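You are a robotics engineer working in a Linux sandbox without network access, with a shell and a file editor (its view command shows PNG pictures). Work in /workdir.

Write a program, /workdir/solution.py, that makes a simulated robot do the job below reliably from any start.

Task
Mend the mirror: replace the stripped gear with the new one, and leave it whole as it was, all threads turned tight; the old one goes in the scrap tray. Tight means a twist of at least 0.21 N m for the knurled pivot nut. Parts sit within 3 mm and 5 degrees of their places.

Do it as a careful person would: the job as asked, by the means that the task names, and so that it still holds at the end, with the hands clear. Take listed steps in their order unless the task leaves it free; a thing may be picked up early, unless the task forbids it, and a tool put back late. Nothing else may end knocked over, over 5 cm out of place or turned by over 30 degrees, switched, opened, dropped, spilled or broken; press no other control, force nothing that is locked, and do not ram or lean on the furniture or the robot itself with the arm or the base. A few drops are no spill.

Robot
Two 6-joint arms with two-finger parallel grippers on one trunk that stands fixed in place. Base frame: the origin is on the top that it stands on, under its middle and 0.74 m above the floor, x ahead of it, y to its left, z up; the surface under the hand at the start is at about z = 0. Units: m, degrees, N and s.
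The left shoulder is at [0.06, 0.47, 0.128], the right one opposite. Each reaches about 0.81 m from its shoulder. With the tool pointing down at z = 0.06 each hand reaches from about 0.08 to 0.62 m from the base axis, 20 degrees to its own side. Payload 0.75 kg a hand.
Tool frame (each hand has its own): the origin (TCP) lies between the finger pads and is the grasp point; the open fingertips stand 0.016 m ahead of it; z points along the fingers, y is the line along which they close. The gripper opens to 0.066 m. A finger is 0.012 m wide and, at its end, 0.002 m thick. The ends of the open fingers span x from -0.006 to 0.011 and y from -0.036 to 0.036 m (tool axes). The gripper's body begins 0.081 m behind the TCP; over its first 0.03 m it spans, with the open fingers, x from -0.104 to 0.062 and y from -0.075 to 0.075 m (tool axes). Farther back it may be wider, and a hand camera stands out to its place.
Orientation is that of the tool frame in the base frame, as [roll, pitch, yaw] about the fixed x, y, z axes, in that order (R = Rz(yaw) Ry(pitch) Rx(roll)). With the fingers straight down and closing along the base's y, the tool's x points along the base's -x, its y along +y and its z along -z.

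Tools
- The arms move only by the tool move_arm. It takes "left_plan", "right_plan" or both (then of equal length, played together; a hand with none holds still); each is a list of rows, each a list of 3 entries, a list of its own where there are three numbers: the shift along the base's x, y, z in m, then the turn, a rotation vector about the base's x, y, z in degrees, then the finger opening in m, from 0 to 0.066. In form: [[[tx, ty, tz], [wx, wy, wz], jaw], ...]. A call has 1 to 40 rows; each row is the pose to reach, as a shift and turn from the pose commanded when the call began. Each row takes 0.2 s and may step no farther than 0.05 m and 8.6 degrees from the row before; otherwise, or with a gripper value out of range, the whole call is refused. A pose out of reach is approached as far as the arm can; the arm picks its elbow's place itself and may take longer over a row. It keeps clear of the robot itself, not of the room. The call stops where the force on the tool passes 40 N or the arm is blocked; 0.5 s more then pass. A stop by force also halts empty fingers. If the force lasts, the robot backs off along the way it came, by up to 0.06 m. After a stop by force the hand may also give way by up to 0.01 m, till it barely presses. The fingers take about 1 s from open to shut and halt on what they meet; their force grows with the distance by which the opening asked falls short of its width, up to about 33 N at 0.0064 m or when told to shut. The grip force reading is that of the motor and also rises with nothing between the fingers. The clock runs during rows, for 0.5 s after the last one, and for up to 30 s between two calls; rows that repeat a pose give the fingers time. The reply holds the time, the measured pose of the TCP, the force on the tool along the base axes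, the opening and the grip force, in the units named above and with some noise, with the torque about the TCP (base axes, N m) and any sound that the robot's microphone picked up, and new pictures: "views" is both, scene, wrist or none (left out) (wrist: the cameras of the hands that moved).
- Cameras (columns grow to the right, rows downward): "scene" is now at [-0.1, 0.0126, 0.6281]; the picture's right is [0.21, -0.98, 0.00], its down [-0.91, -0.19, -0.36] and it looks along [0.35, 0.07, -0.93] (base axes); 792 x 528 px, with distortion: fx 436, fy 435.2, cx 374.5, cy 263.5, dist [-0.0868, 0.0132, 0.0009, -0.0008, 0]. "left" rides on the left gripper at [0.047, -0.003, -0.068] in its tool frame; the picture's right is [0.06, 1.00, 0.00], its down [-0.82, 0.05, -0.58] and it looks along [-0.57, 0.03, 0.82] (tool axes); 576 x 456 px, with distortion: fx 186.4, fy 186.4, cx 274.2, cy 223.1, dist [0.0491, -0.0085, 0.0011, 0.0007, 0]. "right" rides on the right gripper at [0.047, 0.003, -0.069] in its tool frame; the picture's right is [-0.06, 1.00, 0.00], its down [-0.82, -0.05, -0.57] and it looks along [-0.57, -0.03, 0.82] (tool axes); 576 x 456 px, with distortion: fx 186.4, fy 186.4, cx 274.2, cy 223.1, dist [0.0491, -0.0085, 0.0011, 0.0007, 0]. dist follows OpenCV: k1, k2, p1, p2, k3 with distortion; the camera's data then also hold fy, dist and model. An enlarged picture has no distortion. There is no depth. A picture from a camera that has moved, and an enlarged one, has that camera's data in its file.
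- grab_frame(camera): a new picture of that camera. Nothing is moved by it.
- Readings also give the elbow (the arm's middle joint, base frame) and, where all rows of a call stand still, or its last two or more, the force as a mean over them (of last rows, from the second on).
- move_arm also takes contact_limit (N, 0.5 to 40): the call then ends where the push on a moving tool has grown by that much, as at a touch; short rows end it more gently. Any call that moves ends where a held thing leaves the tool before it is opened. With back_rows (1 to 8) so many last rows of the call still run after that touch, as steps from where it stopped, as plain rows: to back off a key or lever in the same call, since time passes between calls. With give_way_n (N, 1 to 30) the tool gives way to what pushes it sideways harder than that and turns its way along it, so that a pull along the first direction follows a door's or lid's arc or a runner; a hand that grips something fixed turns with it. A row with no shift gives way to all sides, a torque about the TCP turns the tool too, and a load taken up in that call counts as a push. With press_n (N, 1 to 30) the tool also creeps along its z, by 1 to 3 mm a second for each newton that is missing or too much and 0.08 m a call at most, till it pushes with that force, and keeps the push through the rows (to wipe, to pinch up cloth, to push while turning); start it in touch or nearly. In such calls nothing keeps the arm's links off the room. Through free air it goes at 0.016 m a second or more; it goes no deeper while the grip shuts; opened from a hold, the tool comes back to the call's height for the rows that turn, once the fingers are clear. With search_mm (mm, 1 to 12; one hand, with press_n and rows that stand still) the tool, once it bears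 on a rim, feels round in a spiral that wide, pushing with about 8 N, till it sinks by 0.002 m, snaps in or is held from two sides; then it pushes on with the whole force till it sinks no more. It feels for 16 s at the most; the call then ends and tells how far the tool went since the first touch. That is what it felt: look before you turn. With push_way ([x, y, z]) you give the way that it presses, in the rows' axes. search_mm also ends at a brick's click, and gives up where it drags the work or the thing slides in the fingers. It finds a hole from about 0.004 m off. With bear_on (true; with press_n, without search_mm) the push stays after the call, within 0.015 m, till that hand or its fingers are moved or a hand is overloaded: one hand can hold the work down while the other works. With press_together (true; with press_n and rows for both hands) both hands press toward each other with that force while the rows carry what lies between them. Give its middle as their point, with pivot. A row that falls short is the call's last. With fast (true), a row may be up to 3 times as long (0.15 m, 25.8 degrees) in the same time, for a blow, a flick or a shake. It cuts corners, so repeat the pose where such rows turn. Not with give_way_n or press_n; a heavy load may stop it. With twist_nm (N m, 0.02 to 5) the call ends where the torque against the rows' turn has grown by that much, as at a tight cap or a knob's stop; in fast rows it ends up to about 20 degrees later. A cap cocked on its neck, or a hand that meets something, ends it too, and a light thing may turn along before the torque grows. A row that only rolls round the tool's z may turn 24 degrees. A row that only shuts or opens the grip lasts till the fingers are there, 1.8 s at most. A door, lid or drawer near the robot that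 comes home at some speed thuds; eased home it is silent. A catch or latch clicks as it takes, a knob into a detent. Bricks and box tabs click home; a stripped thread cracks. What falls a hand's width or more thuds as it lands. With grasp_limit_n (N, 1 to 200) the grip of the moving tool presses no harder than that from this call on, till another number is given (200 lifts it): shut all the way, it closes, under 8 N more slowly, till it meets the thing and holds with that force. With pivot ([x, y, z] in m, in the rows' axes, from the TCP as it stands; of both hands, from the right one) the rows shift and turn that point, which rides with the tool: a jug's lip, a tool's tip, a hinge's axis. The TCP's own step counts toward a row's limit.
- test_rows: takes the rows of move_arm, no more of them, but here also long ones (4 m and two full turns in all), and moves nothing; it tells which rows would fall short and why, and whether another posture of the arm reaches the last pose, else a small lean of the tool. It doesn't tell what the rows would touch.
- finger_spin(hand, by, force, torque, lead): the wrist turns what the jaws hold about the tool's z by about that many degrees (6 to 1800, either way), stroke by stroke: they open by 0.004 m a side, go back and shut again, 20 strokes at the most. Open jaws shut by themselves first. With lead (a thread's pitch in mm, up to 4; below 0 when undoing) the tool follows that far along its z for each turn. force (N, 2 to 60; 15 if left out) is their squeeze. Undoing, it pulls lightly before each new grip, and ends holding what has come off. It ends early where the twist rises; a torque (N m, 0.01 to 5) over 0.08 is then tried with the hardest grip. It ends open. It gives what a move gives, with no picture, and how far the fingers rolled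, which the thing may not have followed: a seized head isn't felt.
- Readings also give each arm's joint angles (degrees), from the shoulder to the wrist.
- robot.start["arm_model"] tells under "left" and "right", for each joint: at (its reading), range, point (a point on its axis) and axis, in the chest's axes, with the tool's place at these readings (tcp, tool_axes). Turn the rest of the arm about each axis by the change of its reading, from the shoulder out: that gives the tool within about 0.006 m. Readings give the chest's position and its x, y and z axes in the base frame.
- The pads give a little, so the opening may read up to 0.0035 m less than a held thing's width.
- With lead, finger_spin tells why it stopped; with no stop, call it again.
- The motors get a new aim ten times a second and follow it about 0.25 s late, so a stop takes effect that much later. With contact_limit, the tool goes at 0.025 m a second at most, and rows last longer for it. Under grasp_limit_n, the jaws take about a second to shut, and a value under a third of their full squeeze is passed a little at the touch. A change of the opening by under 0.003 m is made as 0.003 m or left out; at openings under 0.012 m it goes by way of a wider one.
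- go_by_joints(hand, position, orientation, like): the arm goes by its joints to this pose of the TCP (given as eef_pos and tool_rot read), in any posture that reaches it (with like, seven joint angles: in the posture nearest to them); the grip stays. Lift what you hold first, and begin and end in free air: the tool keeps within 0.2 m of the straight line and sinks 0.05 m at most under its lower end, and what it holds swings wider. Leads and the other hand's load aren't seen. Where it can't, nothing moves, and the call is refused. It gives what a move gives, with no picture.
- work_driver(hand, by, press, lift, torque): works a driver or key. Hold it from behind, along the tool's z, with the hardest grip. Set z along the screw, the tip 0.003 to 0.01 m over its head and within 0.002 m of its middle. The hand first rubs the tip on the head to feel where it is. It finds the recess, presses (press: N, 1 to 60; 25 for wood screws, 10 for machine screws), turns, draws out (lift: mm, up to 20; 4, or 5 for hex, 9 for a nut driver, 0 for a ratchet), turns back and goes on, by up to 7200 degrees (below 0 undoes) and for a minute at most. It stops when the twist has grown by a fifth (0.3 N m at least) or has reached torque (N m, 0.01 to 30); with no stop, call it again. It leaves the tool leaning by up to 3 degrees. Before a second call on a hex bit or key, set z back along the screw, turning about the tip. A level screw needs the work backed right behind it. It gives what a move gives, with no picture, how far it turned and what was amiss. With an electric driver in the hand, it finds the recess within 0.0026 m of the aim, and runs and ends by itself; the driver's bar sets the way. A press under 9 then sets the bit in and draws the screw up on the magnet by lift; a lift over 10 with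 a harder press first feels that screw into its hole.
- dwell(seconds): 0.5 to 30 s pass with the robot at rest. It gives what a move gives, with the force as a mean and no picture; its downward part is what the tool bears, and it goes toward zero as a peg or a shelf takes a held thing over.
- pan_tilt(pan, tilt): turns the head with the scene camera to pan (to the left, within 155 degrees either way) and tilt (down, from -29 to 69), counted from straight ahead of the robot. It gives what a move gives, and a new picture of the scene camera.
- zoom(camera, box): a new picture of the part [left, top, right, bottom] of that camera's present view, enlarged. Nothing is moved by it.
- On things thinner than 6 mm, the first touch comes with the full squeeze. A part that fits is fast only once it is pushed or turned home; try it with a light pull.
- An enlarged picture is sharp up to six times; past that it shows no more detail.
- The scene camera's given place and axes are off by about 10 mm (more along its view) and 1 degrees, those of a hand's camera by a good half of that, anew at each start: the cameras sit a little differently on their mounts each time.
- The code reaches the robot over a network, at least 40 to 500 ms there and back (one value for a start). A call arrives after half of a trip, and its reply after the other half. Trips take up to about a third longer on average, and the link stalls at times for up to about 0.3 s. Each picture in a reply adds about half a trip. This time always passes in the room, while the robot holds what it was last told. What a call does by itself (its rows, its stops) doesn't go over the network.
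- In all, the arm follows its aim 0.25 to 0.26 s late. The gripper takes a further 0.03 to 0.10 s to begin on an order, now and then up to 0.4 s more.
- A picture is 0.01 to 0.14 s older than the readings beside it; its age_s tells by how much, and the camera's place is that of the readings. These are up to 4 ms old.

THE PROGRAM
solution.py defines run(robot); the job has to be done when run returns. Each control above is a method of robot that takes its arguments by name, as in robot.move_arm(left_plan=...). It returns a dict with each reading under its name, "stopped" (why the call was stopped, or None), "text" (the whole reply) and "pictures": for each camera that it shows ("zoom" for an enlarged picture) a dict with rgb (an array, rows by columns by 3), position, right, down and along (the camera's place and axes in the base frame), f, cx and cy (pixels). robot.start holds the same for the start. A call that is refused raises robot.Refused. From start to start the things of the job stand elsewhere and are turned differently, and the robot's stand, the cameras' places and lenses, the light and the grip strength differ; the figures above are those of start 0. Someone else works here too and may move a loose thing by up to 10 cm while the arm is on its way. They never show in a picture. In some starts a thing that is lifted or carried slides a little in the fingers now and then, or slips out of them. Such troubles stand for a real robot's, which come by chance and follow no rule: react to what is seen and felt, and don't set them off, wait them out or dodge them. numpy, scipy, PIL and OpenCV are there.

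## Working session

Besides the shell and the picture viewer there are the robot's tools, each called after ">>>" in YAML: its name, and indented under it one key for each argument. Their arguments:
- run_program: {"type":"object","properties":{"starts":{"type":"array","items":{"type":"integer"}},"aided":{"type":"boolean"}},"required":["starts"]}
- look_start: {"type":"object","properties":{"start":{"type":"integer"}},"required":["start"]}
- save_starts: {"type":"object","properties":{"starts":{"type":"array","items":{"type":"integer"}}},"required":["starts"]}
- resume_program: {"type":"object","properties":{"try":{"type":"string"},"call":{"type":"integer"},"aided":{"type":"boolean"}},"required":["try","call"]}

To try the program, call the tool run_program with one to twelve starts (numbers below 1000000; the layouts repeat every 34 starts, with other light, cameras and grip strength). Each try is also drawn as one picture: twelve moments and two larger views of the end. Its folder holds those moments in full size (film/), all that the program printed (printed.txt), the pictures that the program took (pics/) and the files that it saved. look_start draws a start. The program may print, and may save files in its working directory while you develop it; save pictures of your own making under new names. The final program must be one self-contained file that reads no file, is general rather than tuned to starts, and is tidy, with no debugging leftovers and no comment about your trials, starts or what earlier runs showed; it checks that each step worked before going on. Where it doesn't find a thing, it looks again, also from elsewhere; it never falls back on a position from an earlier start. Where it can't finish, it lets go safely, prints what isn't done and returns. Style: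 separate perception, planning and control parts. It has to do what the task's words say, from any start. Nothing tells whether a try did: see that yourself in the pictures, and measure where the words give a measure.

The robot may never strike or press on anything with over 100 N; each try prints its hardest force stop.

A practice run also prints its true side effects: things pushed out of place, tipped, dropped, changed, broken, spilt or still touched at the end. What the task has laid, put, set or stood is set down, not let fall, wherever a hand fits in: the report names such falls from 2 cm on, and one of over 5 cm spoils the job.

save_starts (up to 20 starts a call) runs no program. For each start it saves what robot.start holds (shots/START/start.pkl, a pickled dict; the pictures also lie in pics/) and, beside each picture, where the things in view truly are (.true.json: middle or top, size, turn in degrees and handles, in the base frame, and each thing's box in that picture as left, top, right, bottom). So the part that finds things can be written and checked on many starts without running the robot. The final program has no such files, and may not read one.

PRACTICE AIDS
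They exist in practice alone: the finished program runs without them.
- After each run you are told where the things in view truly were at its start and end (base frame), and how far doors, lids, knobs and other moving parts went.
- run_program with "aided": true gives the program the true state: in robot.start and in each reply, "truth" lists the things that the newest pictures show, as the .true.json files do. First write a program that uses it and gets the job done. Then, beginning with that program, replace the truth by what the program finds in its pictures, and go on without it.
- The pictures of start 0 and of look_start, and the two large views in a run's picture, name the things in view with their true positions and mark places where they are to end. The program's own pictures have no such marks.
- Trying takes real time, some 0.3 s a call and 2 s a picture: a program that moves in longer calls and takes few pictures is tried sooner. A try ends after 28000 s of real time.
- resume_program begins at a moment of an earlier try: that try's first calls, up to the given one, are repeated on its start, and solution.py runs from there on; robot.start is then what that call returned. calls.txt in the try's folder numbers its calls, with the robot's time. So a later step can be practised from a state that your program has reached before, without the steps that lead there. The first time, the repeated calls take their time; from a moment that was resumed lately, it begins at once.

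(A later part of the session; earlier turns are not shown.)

View /tmp/m.png

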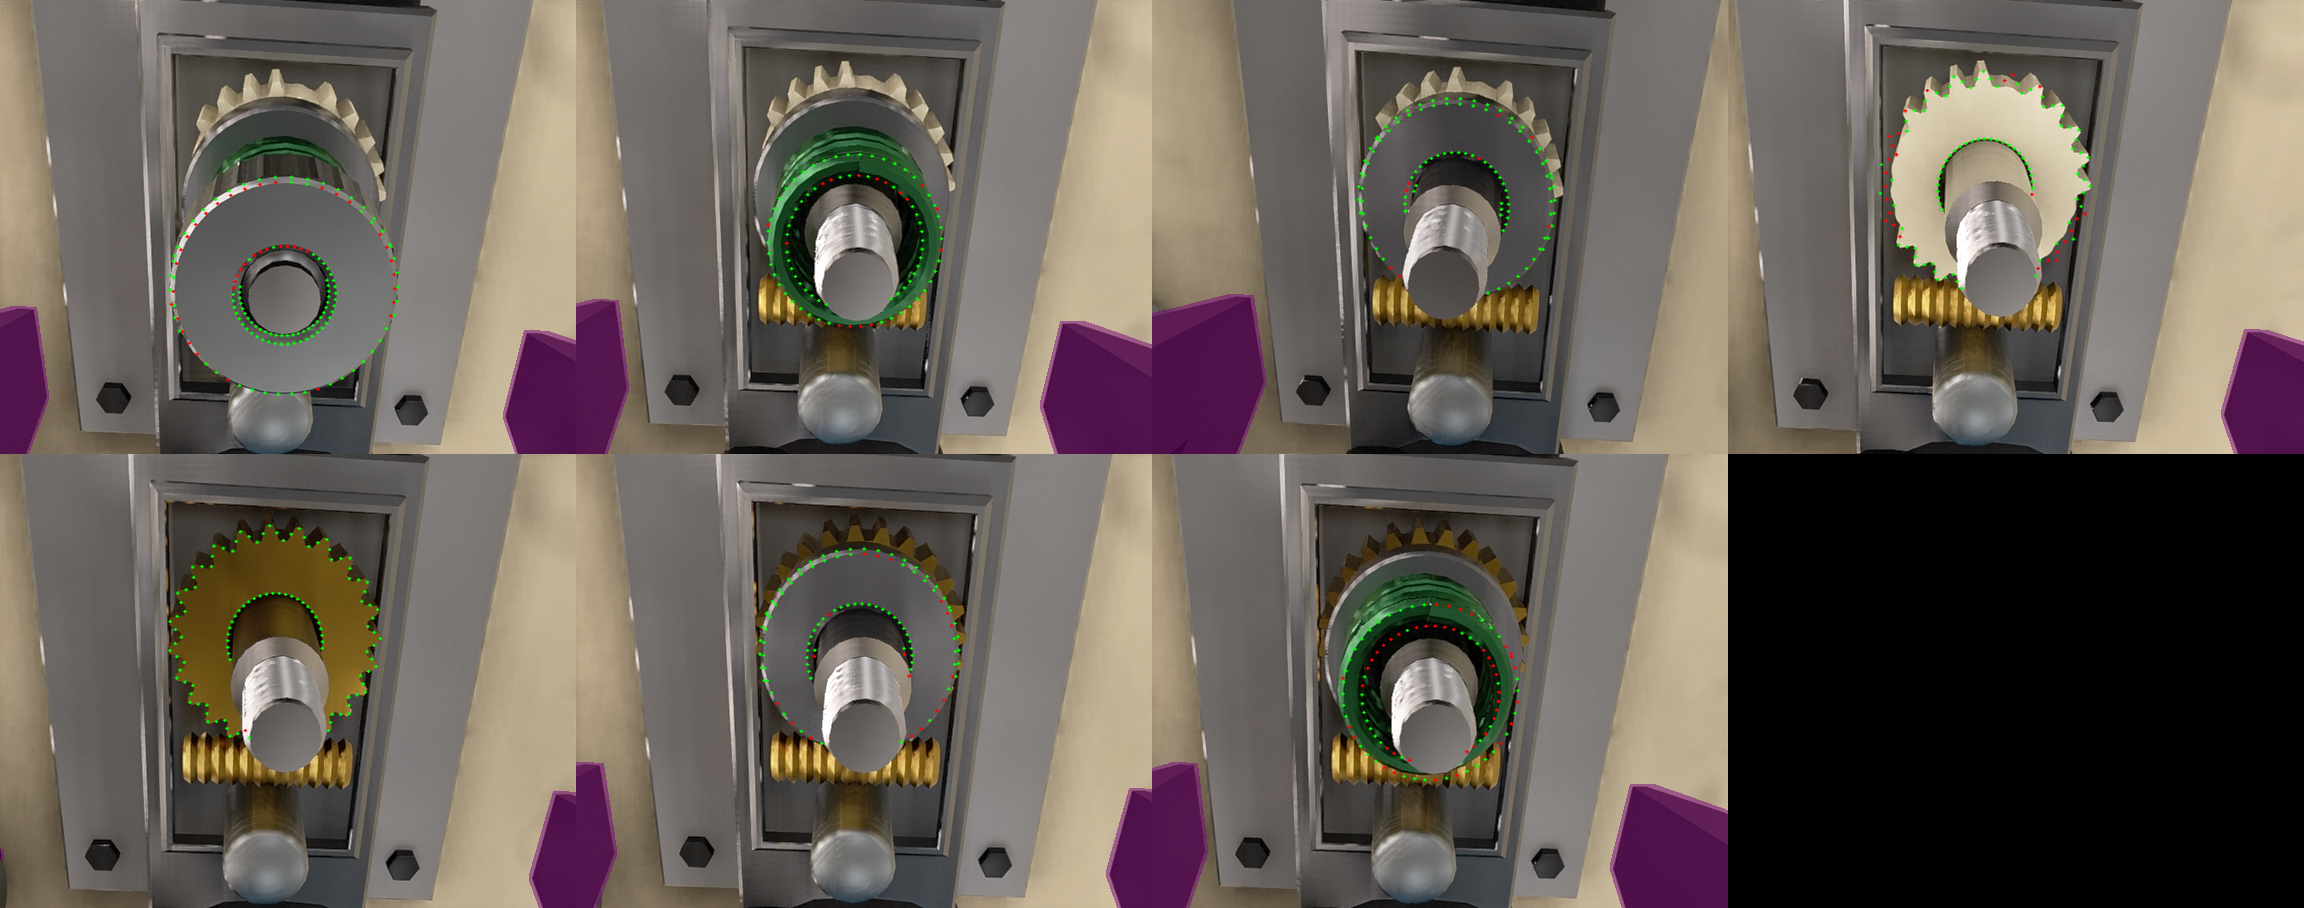

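```bash
cd /workdir && cat build.sh && wc -l src/*.py dev/*.py && cat src/a_base.py
```

```text
#!/bin/sh
# usage: build.sh [extra dev files...]  -> solution.py
cat src/*.py "$@" > solution.py
   263 src/a_base.py
   106 src/b_things.py
   216 src/c1_edges.py
    87 src/c2_models.py
    53 src/d1_paths.py
   167 src/d2_plans.py
   164 src/e1_arm.py
   110 src/e2_hand.py
   198 src/f_job.py
    33 dev/ba0.py
    65 dev/ba1.py
    32 dev/ba2.py
    52 dev/ba3.py
    56 dev/ba4.py
    12 dev/ba5.py
    16 dev/e1.py
    28 dev/e2.py
    17 dev/e3.py
     9 dev/e4.py
    30 dev/e5.py
    10 dev/e6.py
    29 dev/e7.py
    34 dev/e8.py
    21 dev/fing1.py
    59 dev/fing2.py
    27 dev/he1.py
    10 dev/kin0.py
    35 dev/ld.py
    46 dev/lib0.py
    12 dev/mont.py
    60 dev/rec.py
    10 dev/show.py
     1 dev/st.py
     3 dev/state.py
    12 dev/t_fing.py
    20 dev/t_head.py
    16 dev/t_lag.py
     8 dev/t_lag2.py
    12 dev/t_part.py
    13 dev/t_sight.py
    20 dev/t_tau.py
    14 dev/t_top.py
    54 dev/vis0.py
    38 dev/x1.py
    23 dev/x2.py
    14 dev/x3.py
    19 dev/x4.py
    18 dev/x5.py
  2352 total
"""Replace the stripped gear in a door mirror's fold drive.

The drive is a stack on a post (gear, thrust ring, spring, knurled nut) under a cover.
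The arm on the post's side takes the stack apart and builds it up again with the new
gear; the old gear goes to the scrap tray, by way of the other arm where that is needed.

Parts of this file: geometry, the things, perception, planning, control, the job.
Units are metres, radians and newtons. Poses are 4 x 4 matrices.
"""
from copy import copy
from dataclasses import dataclass

import cv2
import numpy as np
from scipy import ndimage
from scipy.optimize import least_squares
from scipy.spatial.transform import Rotation


class Trouble(Exception):
    """A step could not be done."""


# ======================================================================================
# Geometry
# ======================================================================================

DEG = np.pi / 180
UP = np.array([0.0, 0.0, 1.0])


def turn(vector):
    """Rotation matrix of a rotation vector."""
    return cv2.Rodrigues(np.array(vector, float))[0]


def turn_vector(matrix):
    return Rotation.from_matrix(matrix).as_rotvec()


def about_z(angle):
    c, s = np.cos(angle), np.sin(angle)
    return np.array([[c, -s, 0], [s, c, 0], [0, 0, 1]])


def about_y(angle):
    c, s = np.cos(angle), np.sin(angle)
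    return np.array([[c, 0, s], [0, 1, 0], [-s, 0, c]])


def pose(position=(0, 0, 0), axes=None):
    result = np.eye(4)
    result[:3, 3] = position
    if axes is not None:
        result[:3, :3] = axes
    return result


def inverse(frame):
    return pose(-frame[:3, :3].T @ frame[:3, 3], frame[:3, :3].T)


def place(frame, points):
    """Points given in a frame, seen from outside it."""
    return np.asarray(points, float) @ frame[:3, :3].T + frame[:3, 3]


def shifted(frame, shift):
    return pose(shift) @ frame


def raised(frame, height):
    return shifted(frame, height * UP)


def nudged(frame, step):
    """The frame turned about its origin by step[:3] and shifted by step[3:]."""
    return pose(frame[:3, 3] + step[3:], turn(step[:3]) @ frame[:3, :3])


def difference(frame, other):
    """The step that nudges the other frame onto this one."""
    return np.r_[turn_vector(frame[:3, :3] @ other[:3, :3].T), frame[:3, 3] - other[:3, 3]]


def upright(position, heading=0.0):
    return pose(position, about_z(heading))


def hanging(position, heading):
    """Tool pose with the fingers straight down and the tool's x along the heading."""
    return pose(position, about_z(heading) @ np.diag([1.0, -1.0, -1.0]))


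def heading_of(frame):
    return np.arctan2(frame[1, 0], frame[0, 0])


def tilt_of(frame):
    """Angle between the frame's z axis and the vertical, up or down."""
    return np.arccos(min(1.0, abs(frame[2, 2])))


def wrapped(angle):
    return (angle + np.pi) % (2 * np.pi) - np.pi


def unit(vectors):
    return vectors / np.maximum(np.linalg.norm(vectors, axis=-1, keepdims=True), 1e-12)


def length(vector):
    return float(np.linalg.norm(vector))


def grid(*axes):
    return np.stack(np.meshgrid(*axes, indexing="ij"), -1).reshape(-1, len(axes))


class Kinematics:
    """One arm's chain: base, shoulder, elbow, forearm roll, wrist pitch, tool roll."""

    UPPER_ARM, FOREARM, HAND, CRANK = 0.3059, 0.300, 0.1997, 11.25 * DEG
    LOW = np.array([-170, -100, 20, -170, 12, -170]) * DEG
    HIGH = np.array([170, 68, 172, 170, 123, 170]) * DEG

    def __init__(self, side):
        self.shoulder = np.array([0.06, 0.47 * side, 0.128])

    def links(self, joints):
        """The elbow, the wrist and the tool's pose at these joint angles."""
        base = about_z(joints[0])
        forearm = base @ about_y(joints[1] + joints[2])
        axes = forearm @ about_z(joints[3]) @ about_y(joints[4]) @ about_z(joints[5])
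        elbow = self.shoulder + self.UPPER_ARM * (base @ about_y(joints[1] + self.CRANK))[:, 2]
        wrist = elbow + self.FOREARM * forearm[:, 2]
        return elbow, wrist, pose(wrist + self.HAND * axes[:, 2], axes)

    def tool(self, joints):
        return self.links(joints)[2]

    def joints(self, tool):
        """Joint angles for a tool pose, elbow up; the arm is stretched if it is too far."""
        upper, fore = self.UPPER_ARM, self.FOREARM
        wrist = tool[:3, 3] - self.HAND * tool[:3, 2] - self.shoulder
        bend = np.arccos(np.clip((wrist @ wrist - upper**2 - fore**2) / (2 * upper * fore), -1, 1))
        lean = (np.arctan2(np.hypot(*wrist[:2]), wrist[2])
                - np.arctan2(fore * np.sin(bend), upper + fore * np.cos(bend)))
        base = np.arctan2(wrist[1], wrist[0])
        rest = (about_z(base) @ about_y(lean + bend)).T @ tool[:3, :3]
        return np.array([base, lean - self.CRANK, bend + self.CRANK,
                         np.arctan2(rest[1, 2], rest[0, 2]), np.arccos(np.clip(rest[2, 2], -1, 1)),
                         np.arctan2(rest[2, 1], -rest[2, 0])])

    def allows(self, joints):
        return bool(np.all(joints > self.LOW) and np.all(joints < self.HIGH))


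class Solid:
    """A box, or an upright cylinder, about the origin of its frame."""

    def __init__(self, frame, half, round_=False, bevel=0.0):
        self.frame, self.half, self.round, self.bevel = frame, np.array(half, float), round_, bevel

    @classmethod
    def box(cls, low, high, bevel=0.0):
        low, high = np.array(low, float), np.array(high, float)
        return cls(pose((low + high) / 2), (high - low) / 2, bevel=bevel)

    @classmethod
    def drum(cls, x, y, radius, bottom, top):
        return cls(pose([x, y, (bottom + top) / 2]), [radius, radius, (top - bottom) / 2], True)

    def moved(self, frame):
        return Solid(frame @ self.frame, self.half, self.round, self.bevel)

    def distance(self, points):
        """Distance of each point from the surface, below zero inside."""
        local = (points - self.frame[:3, 3]) @ self.frame[:3, :3]
        if self.round:
            over = np.stack([np.hypot(local[..., 0], local[..., 1]), abs(local[..., 2])], -1)
            over = over - self.half[1:]
        else:
            over = abs(local) - self.half + self.bevel
        outside = np.linalg.norm(np.maximum(over, 0), axis=-1)
        return outside + np.minimum(over.max(-1), 0) - self.bevel

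    def hides(self, eye, points, slack=0.0012):
        """Whether the solid stands between the eye and each point."""
        start = place(inverse(self.frame), eye)
        way = (points - eye) @ self.frame[:3, :3]
        way = np.where(abs(way) < 1e-9, 1e-9, way)
        near, far = (-self.half - start) / way, (self.half - start) / way
        enter, leave = np.minimum(near, far).max(1), np.maximum(near, far).min(1)
        if self.round:
            a, b = (way[:, :2] ** 2).sum(1), way[:, :2] @ start[:2]
            root = np.sqrt(np.maximum(b * b - a * (start[:2] @ start[:2] - self.half[0] ** 2), 0))
            enter, leave = np.maximum(enter, (-b - root) / a), np.minimum(leave, (-b + root) / a)
        return (enter < np.minimum(leave, 1 - slack / np.linalg.norm(way, axis=1))) & (leave > 0)


# An outline is an array with one row per edge sample: the point, the edge's direction
# and a shade. Seen along the edge from the camera's side, shade 1 means darker on the
# left, -1 darker on the right, and 0 that it may be either.

def segment(start, end, count, shade=0):
    start, end = np.array(start, float), np.array(end, float)
    share = (np.arange(count)[:, None] + 0.5) / count
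    return np.c_[start + share * (end - start), np.tile(unit(end - start), (count, 1)),
                 np.full(count, shade)]


def circle(radius, height, count, shade=0, middle=(0.0, 0.0)):
    angle = np.arange(count) * 2 * np.pi / count
    cos, sin, flat = np.cos(angle), np.sin(angle), np.zeros(count)
    return np.c_[middle[0] + radius * cos, middle[1] + radius * sin, flat + height,
                 -sin, cos, flat, flat + shade]


def polygon(corners, spacing, shade=0, trim=0.0):
    """The sides of a closed polygon, leaving out a length at each corner."""
    corners = np.array(corners, float)
    sides = []
    for start, end in zip(corners, np.roll(corners, -1, 0)):
        cut = trim * unit(end - start)
        count = max(1, round((length(end - start) - 2 * trim) / spacing))
        sides.append(segment(start + cut, end - cut, count, shade))
    return np.vstack(sides)


def rectangle(x0, x1, half_y, height, spacing, shade=0, trim=0.0):
    corners = [(x0, -half_y, height), (x1, -half_y, height), (x1, half_y, height), (x0, half_y, height)]
    return polygon(corners, spacing, shade, trim)


def moved_outline(frame, outline):
    return np.c_[place(frame, outline[:, :3]), outline[:, 3:6] @ frame[:3, :3].T, outline[:, 6]]


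def box_outline(box, eye, spacing, shade=1, creases=False):
    """The silhouette of a box with rounded edges, and its creases if they are wanted."""
    viewer, core, edges = place(inverse(box.frame), eye), box.half - box.bevel, []
    for along, first, second in ((0, 1, 2), (1, 2, 0), (2, 0, 1)):
        for signs in ((1, 1), (1, -1), (-1, 1), (-1, -1)):
            corner, run = np.zeros(3), np.zeros(3)
            corner[[first, second]], run[along] = core[[first, second]] * signs, core[along]
            facing = viewer[[first, second]] * signs > box.half[[first, second]]
            count = max(1, round(2 * core[along] / spacing))
            if facing[0] != facing[1]:
                outward = unit(np.cross(run, viewer - corner))
                if outward @ corner < 0:
                    outward, run = -outward, -run
                corner = corner + box.bevel * outward
                edges.append(segment(corner - run, corner + run, count, shade))
            elif facing[0] and creases:
                edges.append(segment(corner - run, corner + run, max(1, count // 2)))
    return moved_outline(box.frame, np.vstack(edges))


def unhidden(outline, eye, solids):
    hidden = np.any([solid.hides(eye, outline[:, :3]) for solid in solids], 0)
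    return outline[~hidden]
```

```bash
cd /workdir && cat src/b_things.py src/c1_edges.py
```

```text
# ======================================================================================
# The things
# ======================================================================================

# The fingers, in the tool frame. They taper toward their tips, which touch first.
WIDE_OPEN = 0.066
TIP_AHEAD, TIP_NEAR, TIP_FAR, TIP_THICKNESS = 0.016, 0.0087, -0.0011, 0.0019
FINGER_BACK = np.array([-0.362, 0.1016, -1.0])
FINGER_RIDGE = np.array([0.2024, 0.44, -1.0])


def finger_corners(gap, depth):
    """Corners of the cross-section of the finger on the +y side, this far behind its tip."""
    far, inner = TIP_FAR + depth * FINGER_BACK[0], gap / 2 + depth * FINGER_BACK[1]
    near, outer = TIP_NEAR + depth * FINGER_RIDGE[0], gap / 2 + TIP_THICKNESS + depth * FINGER_RIDGE[1]
    return np.array([[x, y, TIP_AHEAD - depth] for x in (far, near) for y in (inner, outer)])


def hand_points(gap):
    """Points on the fingers, the gripper's body and the camera."""
    fingers = [finger_corners(gap, depth) * [1, side, 1] for side in (-1, 1) for depth in np.arange(0, 0.09, 0.008)]
    back = [-0.081, -0.11, -0.14]
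    return np.vstack([*fingers,
                      grid([0.035, 0.066], [-0.024, 0.0, 0.024], [-0.056, -0.08]),
                      grid([-0.036, 0.036], np.linspace(-0.076, 0.076, 7), back),
                      grid(np.linspace(-0.104, 0.080, 8), [-0.034, 0.0, 0.034], back)])


ARM_RADIUS = 0.042
ROBOT_BODY = (Solid.drum(0.0, 0.0, 0.054, 0.0, 0.05), Solid.drum(0.0, 0.0, 0.040, 0.0, 0.11),
              Solid.drum(-0.005, 0.0, 0.032, 0.0, 0.7),
              *(Solid.drum(0.06, y, radius, 0.0, top)
                for y in (-0.47, 0.47) for radius, top in ((0.11, 0.022), (0.08, 0.17))),
              *(Solid.box([-0.14, y - 0.06, 0.0], [0.0, y + 0.06, 0.11]) for y in (-0.47, 0.47)))

# The scrap tray. Its frame lies on the table under its middle, x along its length.
TRAY = Solid.box([-0.065, -0.050, 0.0], [0.065, 0.050, 0.028])
TRAY_FLOOR = 0.004
TRAY_WALLS = (*(Solid.box([x - 0.002, -0.050, 0.0], [x + 0.002, 0.050, 0.028]) for x in (-0.063, 0.063)),
              *(Solid.box([-0.065, y - 0.002, 0.0], [0.065, y + 0.002, 0.028]) for y in (-0.048, 0.048)))

# The mirror on its plate. Its frame lies on the table under the post, x toward the mirror's head.
PLATE = Solid.box([-0.110, -0.062, 0.0], [0.1003, 0.062, 0.011])
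BRACKET = Solid.box([-0.096, -0.058, 0.011], [-0.084, 0.058, 0.078])
SAIL = Solid.box([-0.084, -0.050, 0.011], [-0.064, 0.055, 0.080])
STALK = Solid.box([-0.070, -0.032, 0.011], [0.060, 0.032, 0.052])
CARRIER = Solid.box([-0.031, -0.0291, 0.052], [0.085, 0.0291, 0.0594])
RIM = Solid.box([-0.0247, -0.0246, 0.0594], [0.0535, 0.0246, 0.0668])
MOTOR = Solid.drum(0.0413, 0.0, 0.010, 0.06, 0.096)
HEAD = Solid.box([0.070, -0.038, 0.048], [0.275, 0.040, 0.170], bevel=0.02)
BOLTS = grid([-0.050, 0.085], [-0.049, 0.049], [0.015])
POST_TOP, POST_RADIUS, SHANK_TOP, SHANK_RADIUS = 0.1316, 0.0053, 0.111, 0.008
SHANK = Solid.drum(0.0, 0.0, SHANK_RADIUS, 0.06, SHANK_TOP)
THREAD = Solid.drum(0.0, 0.0, POST_RADIUS - 0.0003, 0.06, POST_TOP)
MIRROR_BODY = (PLATE, BRACKET, SAIL, STALK, CARRIER, RIM, MOTOR, HEAD, SHANK, THREAD)


@dataclass(frozen=True, eq=False)
class Part:
    """A part of the drive. Its frame lies in the middle of its underside, z up.

    radius is half of its width in the grip, seat its height when mounted, and grip_height
    where the fingertips take it. rims are the circles at its top, as radius and depth.
    """
    name: str
    radius: float
    height: float
    seat: float
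    grip_height: float
    rims: tuple = ()
    teeth: int = 0

    @property
    def body(self):
        if self is COVER:
            return Solid.box([-0.043, -0.028, 0.0], [0.043, 0.028, self.height], bevel=0.0045)
        return Solid.drum(0.0, 0.0, self.radius, 0.0, self.height)

    @property
    def points(self):
        """Points round its top and bottom edges."""
        if self is COVER:
            return grid(np.linspace(-0.043, 0.043, 5), [-0.028, 0.028], [0.0, self.height / 2, self.height])
        return np.vstack([circle(self.radius, height, 12)[:, :3] for height in (0.0, self.height)])

    @property
    def opening(self):
        """How far the fingers open to pass it."""
        return min(WIDE_OPEN, 2 * self.radius + 0.018)

    @property
    def mounted(self):
        """Its pose in the mirror's frame."""
        return pose([0.016 if self is COVER else 0.0, 0.0, self.seat])


OLD_GEAR = Part("stripped gear", 0.020, 0.015, 0.068, 0.005, ((0.0090, 0.0),), 24)
NEW_GEAR = Part("new gear", 0.020, 0.015, 0.068, 0.005, ((0.0090, 0.0),), 24)
RING = Part("thrust ring", 0.018, 0.010, 0.083, 0.003,
            ((0.018, 0.0007), (0.0173, 0.0), (0.0095, 0.0), (0.0082, 0.001)))
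SPRING = Part("pivot spring", 0.014, 0.024, 0.093, 0.011, ((0.0138, 0.0015), (0.0108, 0.0015)))
NUT = Part("pivot nut", 0.016, 0.014, 0.1168, 0.003,
           ((0.016, 0.0005), (0.0155, 0.0), (0.0072, 0.0), (0.0063, 0.0009)))
COVER = Part("drive cover", 0.028, 0.078, 0.0622, 0.050)


# ======================================================================================
# Perception
# ======================================================================================

class Shot:
    """A picture with its lens, the camera's pose, and a mask of what is not the robot's hand."""

    def __init__(self, picture, frame=None):
        self.rgb = np.asarray(picture["rgb"])
        self.size = np.array(self.rgb.shape[1::-1])
        self.focal = np.array([picture["f"], picture.get("fy", picture["f"])], float)
        self.middle = np.array([picture["cx"], picture["cy"]], float)
        self.dist = np.array(picture.get("dist", np.zeros(5)), float)
        self.frame = self.given_frame(picture) if frame is None else frame
        self.free = np.ones(self.rgb.shape[:2], bool)
        level = max(60.0, float(np.percentile(self.rgb, 92)))
        self.tone = cv2.GaussianBlur(np.sqrt(self.rgb.astype(np.float32) / level + 0.01), (0, 0), 0.8)

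    @staticmethod
    def given_frame(picture):
        left, _, right = np.linalg.svd(np.c_[picture["right"], picture["down"], picture["along"]])
        return pose(picture["position"], left @ right)

    @property
    def eye(self):
        return self.frame[:3, 3]

    def within(self, frame):
        """The same shot with its pose given in another frame."""
        shot = copy(self)
        shot.frame = inverse(frame) @ self.frame
        return shot

    def mask_out(self, *hulls):
        """Leave out the pixels that the convex hulls of these sets of points cover."""
        covered = np.zeros(self.free.shape, np.uint8)
        for points in hulls:
            corners = np.rint(np.clip(self.project(points), -3000, 3000)).astype(np.int32)
            cv2.fillConvexPoly(covered, cv2.convexHull(corners), 1)
        self.free = self.free & (cv2.dilate(covered, np.ones((7, 7), np.uint8)) == 0)

    def project(self, points):
        local = (np.asarray(points, float) - self.eye) @ self.frame[:3, :3]
        depth = np.maximum(local[..., 2], 1e-4)
        x, y = local[..., 0] / depth, local[..., 1] / depth
        if self.dist.any():
            k1, k2, p1, p2 = self.dist[:4]
            r = np.minimum(x * x + y * y, 5.0)
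            gain = 1 + k1 * r + k2 * r * r
            x, y = (x * gain + 2 * p1 * x * y + p2 * (r + 2 * x * x),
                    y * gain + 2 * p2 * x * y + p1 * (r + 2 * y * y))
        return np.stack([x, y], -1) * self.focal + self.middle

    def rays(self, pixels):
        lens = np.array([[self.focal[0], 0, self.middle[0]], [0, self.focal[1], self.middle[1]], [0, 0, 1]])
        flat = cv2.undistortPoints(np.array(pixels, float).reshape(-1, 1, 2), lens, self.dist).reshape(-1, 2)
        return np.c_[flat, np.ones(len(flat))] @ self.frame[:3, :3].T

    def on_level(self, pixels, height):
        """Where the pixels' rays meet a horizontal plane."""
        rays = self.rays(pixels)
        return self.eye + rays * ((height - self.eye[2]) / np.minimum(rays[:, 2], -1e-3))[:, None]

    def cells(self, pixels):
        """Row and column indices of pixels, held inside the picture."""
        whole = np.clip(np.rint(pixels), 0, self.size - 1).astype(int)
        return whole[..., 1], whole[..., 0]

    def shows(self, pixels, border=3):
        inside = np.all((pixels > border) & (pixels < self.size - 1 - border), -1)
        return inside & self.free[self.cells(pixels)]

    def sample(self, image, pixels):
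        pixels = np.clip(pixels, -1e4, 1e4).astype(np.float32)
        return cv2.remap(image, pixels[..., 0], pixels[..., 1], cv2.INTER_LINEAR,
                         borderMode=cv2.BORDER_REPLICATE)

    def trace(self, outline):
        """Pixels of an outline's samples, and the unit normals of its image there."""
        pixels = self.project(outline[:, :3])
        along = unit(self.project(outline[:, :3] + 1e-5 * outline[:, 3:6]) - pixels)
        return pixels, np.c_[-along[:, 1], along[:, 0]]

    def edges_near(self, pixels, normals, shades, reach):
        """For each pixel, the offset along its normal to the likeliest edge, and its strength."""
        steps = np.arange(-reach - 1, reach + 1.01, 0.5)
        along = np.c_[normals[:, 1], -normals[:, 0]]
        lines = pixels[:, None] + steps[:, None] * normals[:, None]
        profile = sum(self.sample(self.tone, lines + side * along[:, None]) for side in (-1.5, 0, 1.5)) / 3
        slope, steps = profile[:, 2:] - profile[:, :-2], steps[1:-1]
        strength = np.linalg.norm(slope, axis=2)
        strength[slope.sum(2) * shades[:, None] < 0] = 0
        peak = np.zeros(strength.shape, bool)
        peak[:, 1:-1] = (strength[:, 1:-1] >= strength[:, 2:]) & (strength[:, 1:-1] > strength[:, :-2])
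        merit = np.sqrt(strength) * np.exp(-0.5 * (steps / (0.7 * reach)) ** 2) * peak
        best = np.clip(merit.argmax(1), 1, len(steps) - 2)
        rows = np.arange(len(best))
        before, at, after = (strength[rows, best + k] for k in (-1, 0, 1))
        refine = 0.25 * (before - after) / np.minimum(before - 2 * at + after, -1e-9)
        return steps[best] + np.clip(refine, -0.5, 0.5), at * peak[rows, best]

    def slopes(self, blur):
        """Brightness gradient of the picture, softly capped, for a search that tolerates offsets."""
        grey = cv2.GaussianBlur(self.tone.mean(2), (0, 0), blur)
        slope = np.stack([cv2.Sobel(grey, cv2.CV_32F, 1, 0), cv2.Sobel(grey, cv2.CV_32F, 0, 1)], -1)
        slope *= blur / 8
        return slope / (np.linalg.norm(slope, axis=2, keepdims=True) + 0.03) * self.free[..., None]


@dataclass
class Fit:
    """A pose found in pictures; support is the share of the visible outline that lies on edges."""
    frame: np.ndarray
    support: float
    seen: int


FAINTEST_EDGE = 0.02


def visible_edges(shot, outline_of, frame):
    """The samples of a thing's outline that the shot can show: outline, pixels and normals."""
    outline = moved_outline(frame, outline_of(place(inverse(frame), shot.eye)))
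    pixels, normals = shot.trace(outline)
    shown = shot.shows(pixels)
    return outline[shown], pixels[shown], normals[shown]


def fit_outline(views, start, spread, reaches, expected=None):
    """Refine a pose until the outlines lie on the pictures' edges.

    views holds (shot, outline_of) pairs, where outline_of gives the outline that an eye
    at some place in the thing's frame sees. spread is how far the pose may be from the
    expected one, in turn and shift; reaches are the search widths in pixels, round by round.
    """
    frame, expected = start, start if expected is None else expected
    stiffness = np.diag(np.asarray(spread, float) ** -2)
    hits = []
    for reach in reaches:
        slopes, offsets, hits = [], [], []
        for shot, outline_of in views:
            outline, pixels, normals = visible_edges(shot, outline_of, frame)
            if not len(outline):
                continue
            offset, strength = shot.edges_near(pixels, normals, outline[:, 6], reach)
            found = strength > FAINTEST_EDGE
            pull = np.stack([((shot.project(outline[:, :3] + 1e-5 * axis) - pixels) * normals).sum(1)
                             for axis in np.eye(3)], 1) / 1e-5
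            slopes.append(np.c_[np.cross(outline[:, :3] - frame[:3, 3], pull), pull][found])
            offsets.append(offset[found])
            hits.append(found & (abs(offset) < 1.2))
        if not slopes:
            return Fit(frame, 0.0, 0)
        slopes, offsets, step = np.vstack(slopes), np.concatenate(offsets), np.zeros(6)
        away = difference(frame, expected)
        for scale in np.maximum(reach * np.array([0.5, 0.35, 0.25, 0.2]), 0.5):
            weights = 1 / (1 + ((offsets - slopes @ step) / scale) ** 2) / (2 * scale) ** 2
            step = np.linalg.solve(slopes.T @ (weights[:, None] * slopes) + stiffness,
                                   slopes.T @ (weights * offsets) - stiffness @ away)
        frame = nudged(frame, step)
    hits = np.concatenate(hits)
    return Fit(frame, float(hits.mean()), len(hits))


def best_shifts(shot, outline_of, frame, shifts, count, blur=2.0, slopes=None):
    """The few shifts of a pose, far apart in the picture, at which its outline best meets edges."""
    outline = moved_outline(frame, outline_of(place(inverse(frame), shot.eye)))
    outline = outline[::max(1, len(outline) // 160)]
    normals = shot.trace(outline)[1]
    pixels = shot.project(outline[None, :, :3] + shifts[:, None])
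    slopes = shot.slopes(blur) if slopes is None else slopes
    across = (slopes[shot.cells(pixels)] * normals).sum(2)
    shown = shot.shows(pixels)
    merits = (np.where(outline[:, 6] == 0, 0.6 * abs(across), across * outline[:, 6]) * shown).sum(1)
    merits = merits / (shown.sum(1) + 0.25 * len(outline))
    probes, chosen = pixels[:, ::len(outline) // 6], []
    for _ in range(count):
        best = int(merits.argmax())
        chosen.append((float(merits[best]), shifted(frame, shifts[best])))
        merits = np.where(abs(probes - probes[best]).max((1, 2)) < 2.5 * blur, -1, merits)
    return chosen


# ---- The hand as its own camera sees it ----------------------------------------------

def finger_outline(gap):
    """The fingers' edges against the background, in the tool frame."""
    edges = []
    for side in (-1, 1):
        near = np.array([TIP_NEAR, side * gap / 2, TIP_AHEAD])
        far = np.array([TIP_FAR, side * gap / 2, TIP_AHEAD])
        back, ridge = FINGER_BACK * [1, side, 1], FINGER_RIDGE * [1, side, 1]
        outer = near + [0, side * TIP_THICKNESS, 0]
        edges += [segment(near - [0.001, 0, 0], far + [0.001, 0, 0], 8, side),
                  segment(far + 0.001 * back, far + 0.045 * back, 30, side),
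                  segment(outer + 0.001 * ridge, outer + 0.025 * ridge, 24, -side)]
    return np.vstack(edges)


def mask_fingers(shot, tool, gap):
    slices = [np.vstack([finger_corners(gap, depth), finger_corners(gap, depth + 0.005)])
              for depth in np.arange(0, 0.061, 0.005)]
    shot.mask_out(*(place(tool, corners * [1, side, 1]) for corners in slices for side in (-1, 1)))


def find_fingers(shots, gaps):
    """Where the tool frame truly lies, from shots whose poses are given in the supposed tool frame."""
    views = [(shot, lambda eye, gap=gap: finger_outline(gap)) for shot, gap in zip(shots, gaps)]
    across = np.arange(-0.012, 0.0121, 0.001)
    shifts = grid(across, across, np.arange(-0.028, 0.0281, 0.002)) @ shots[0].frame[:3, :3].T
    spread = [0.012] * 3 + [0.01] * 3
    fits = [fit_outline(views, start, spread, (10, 7, 5, 3, 2, 2), np.eye(4))
            for _, start in best_shifts(*views[0], np.eye(4), shifts, 3, blur=3.0)]
    return max(fits, key=lambda fit: fit.support)
```

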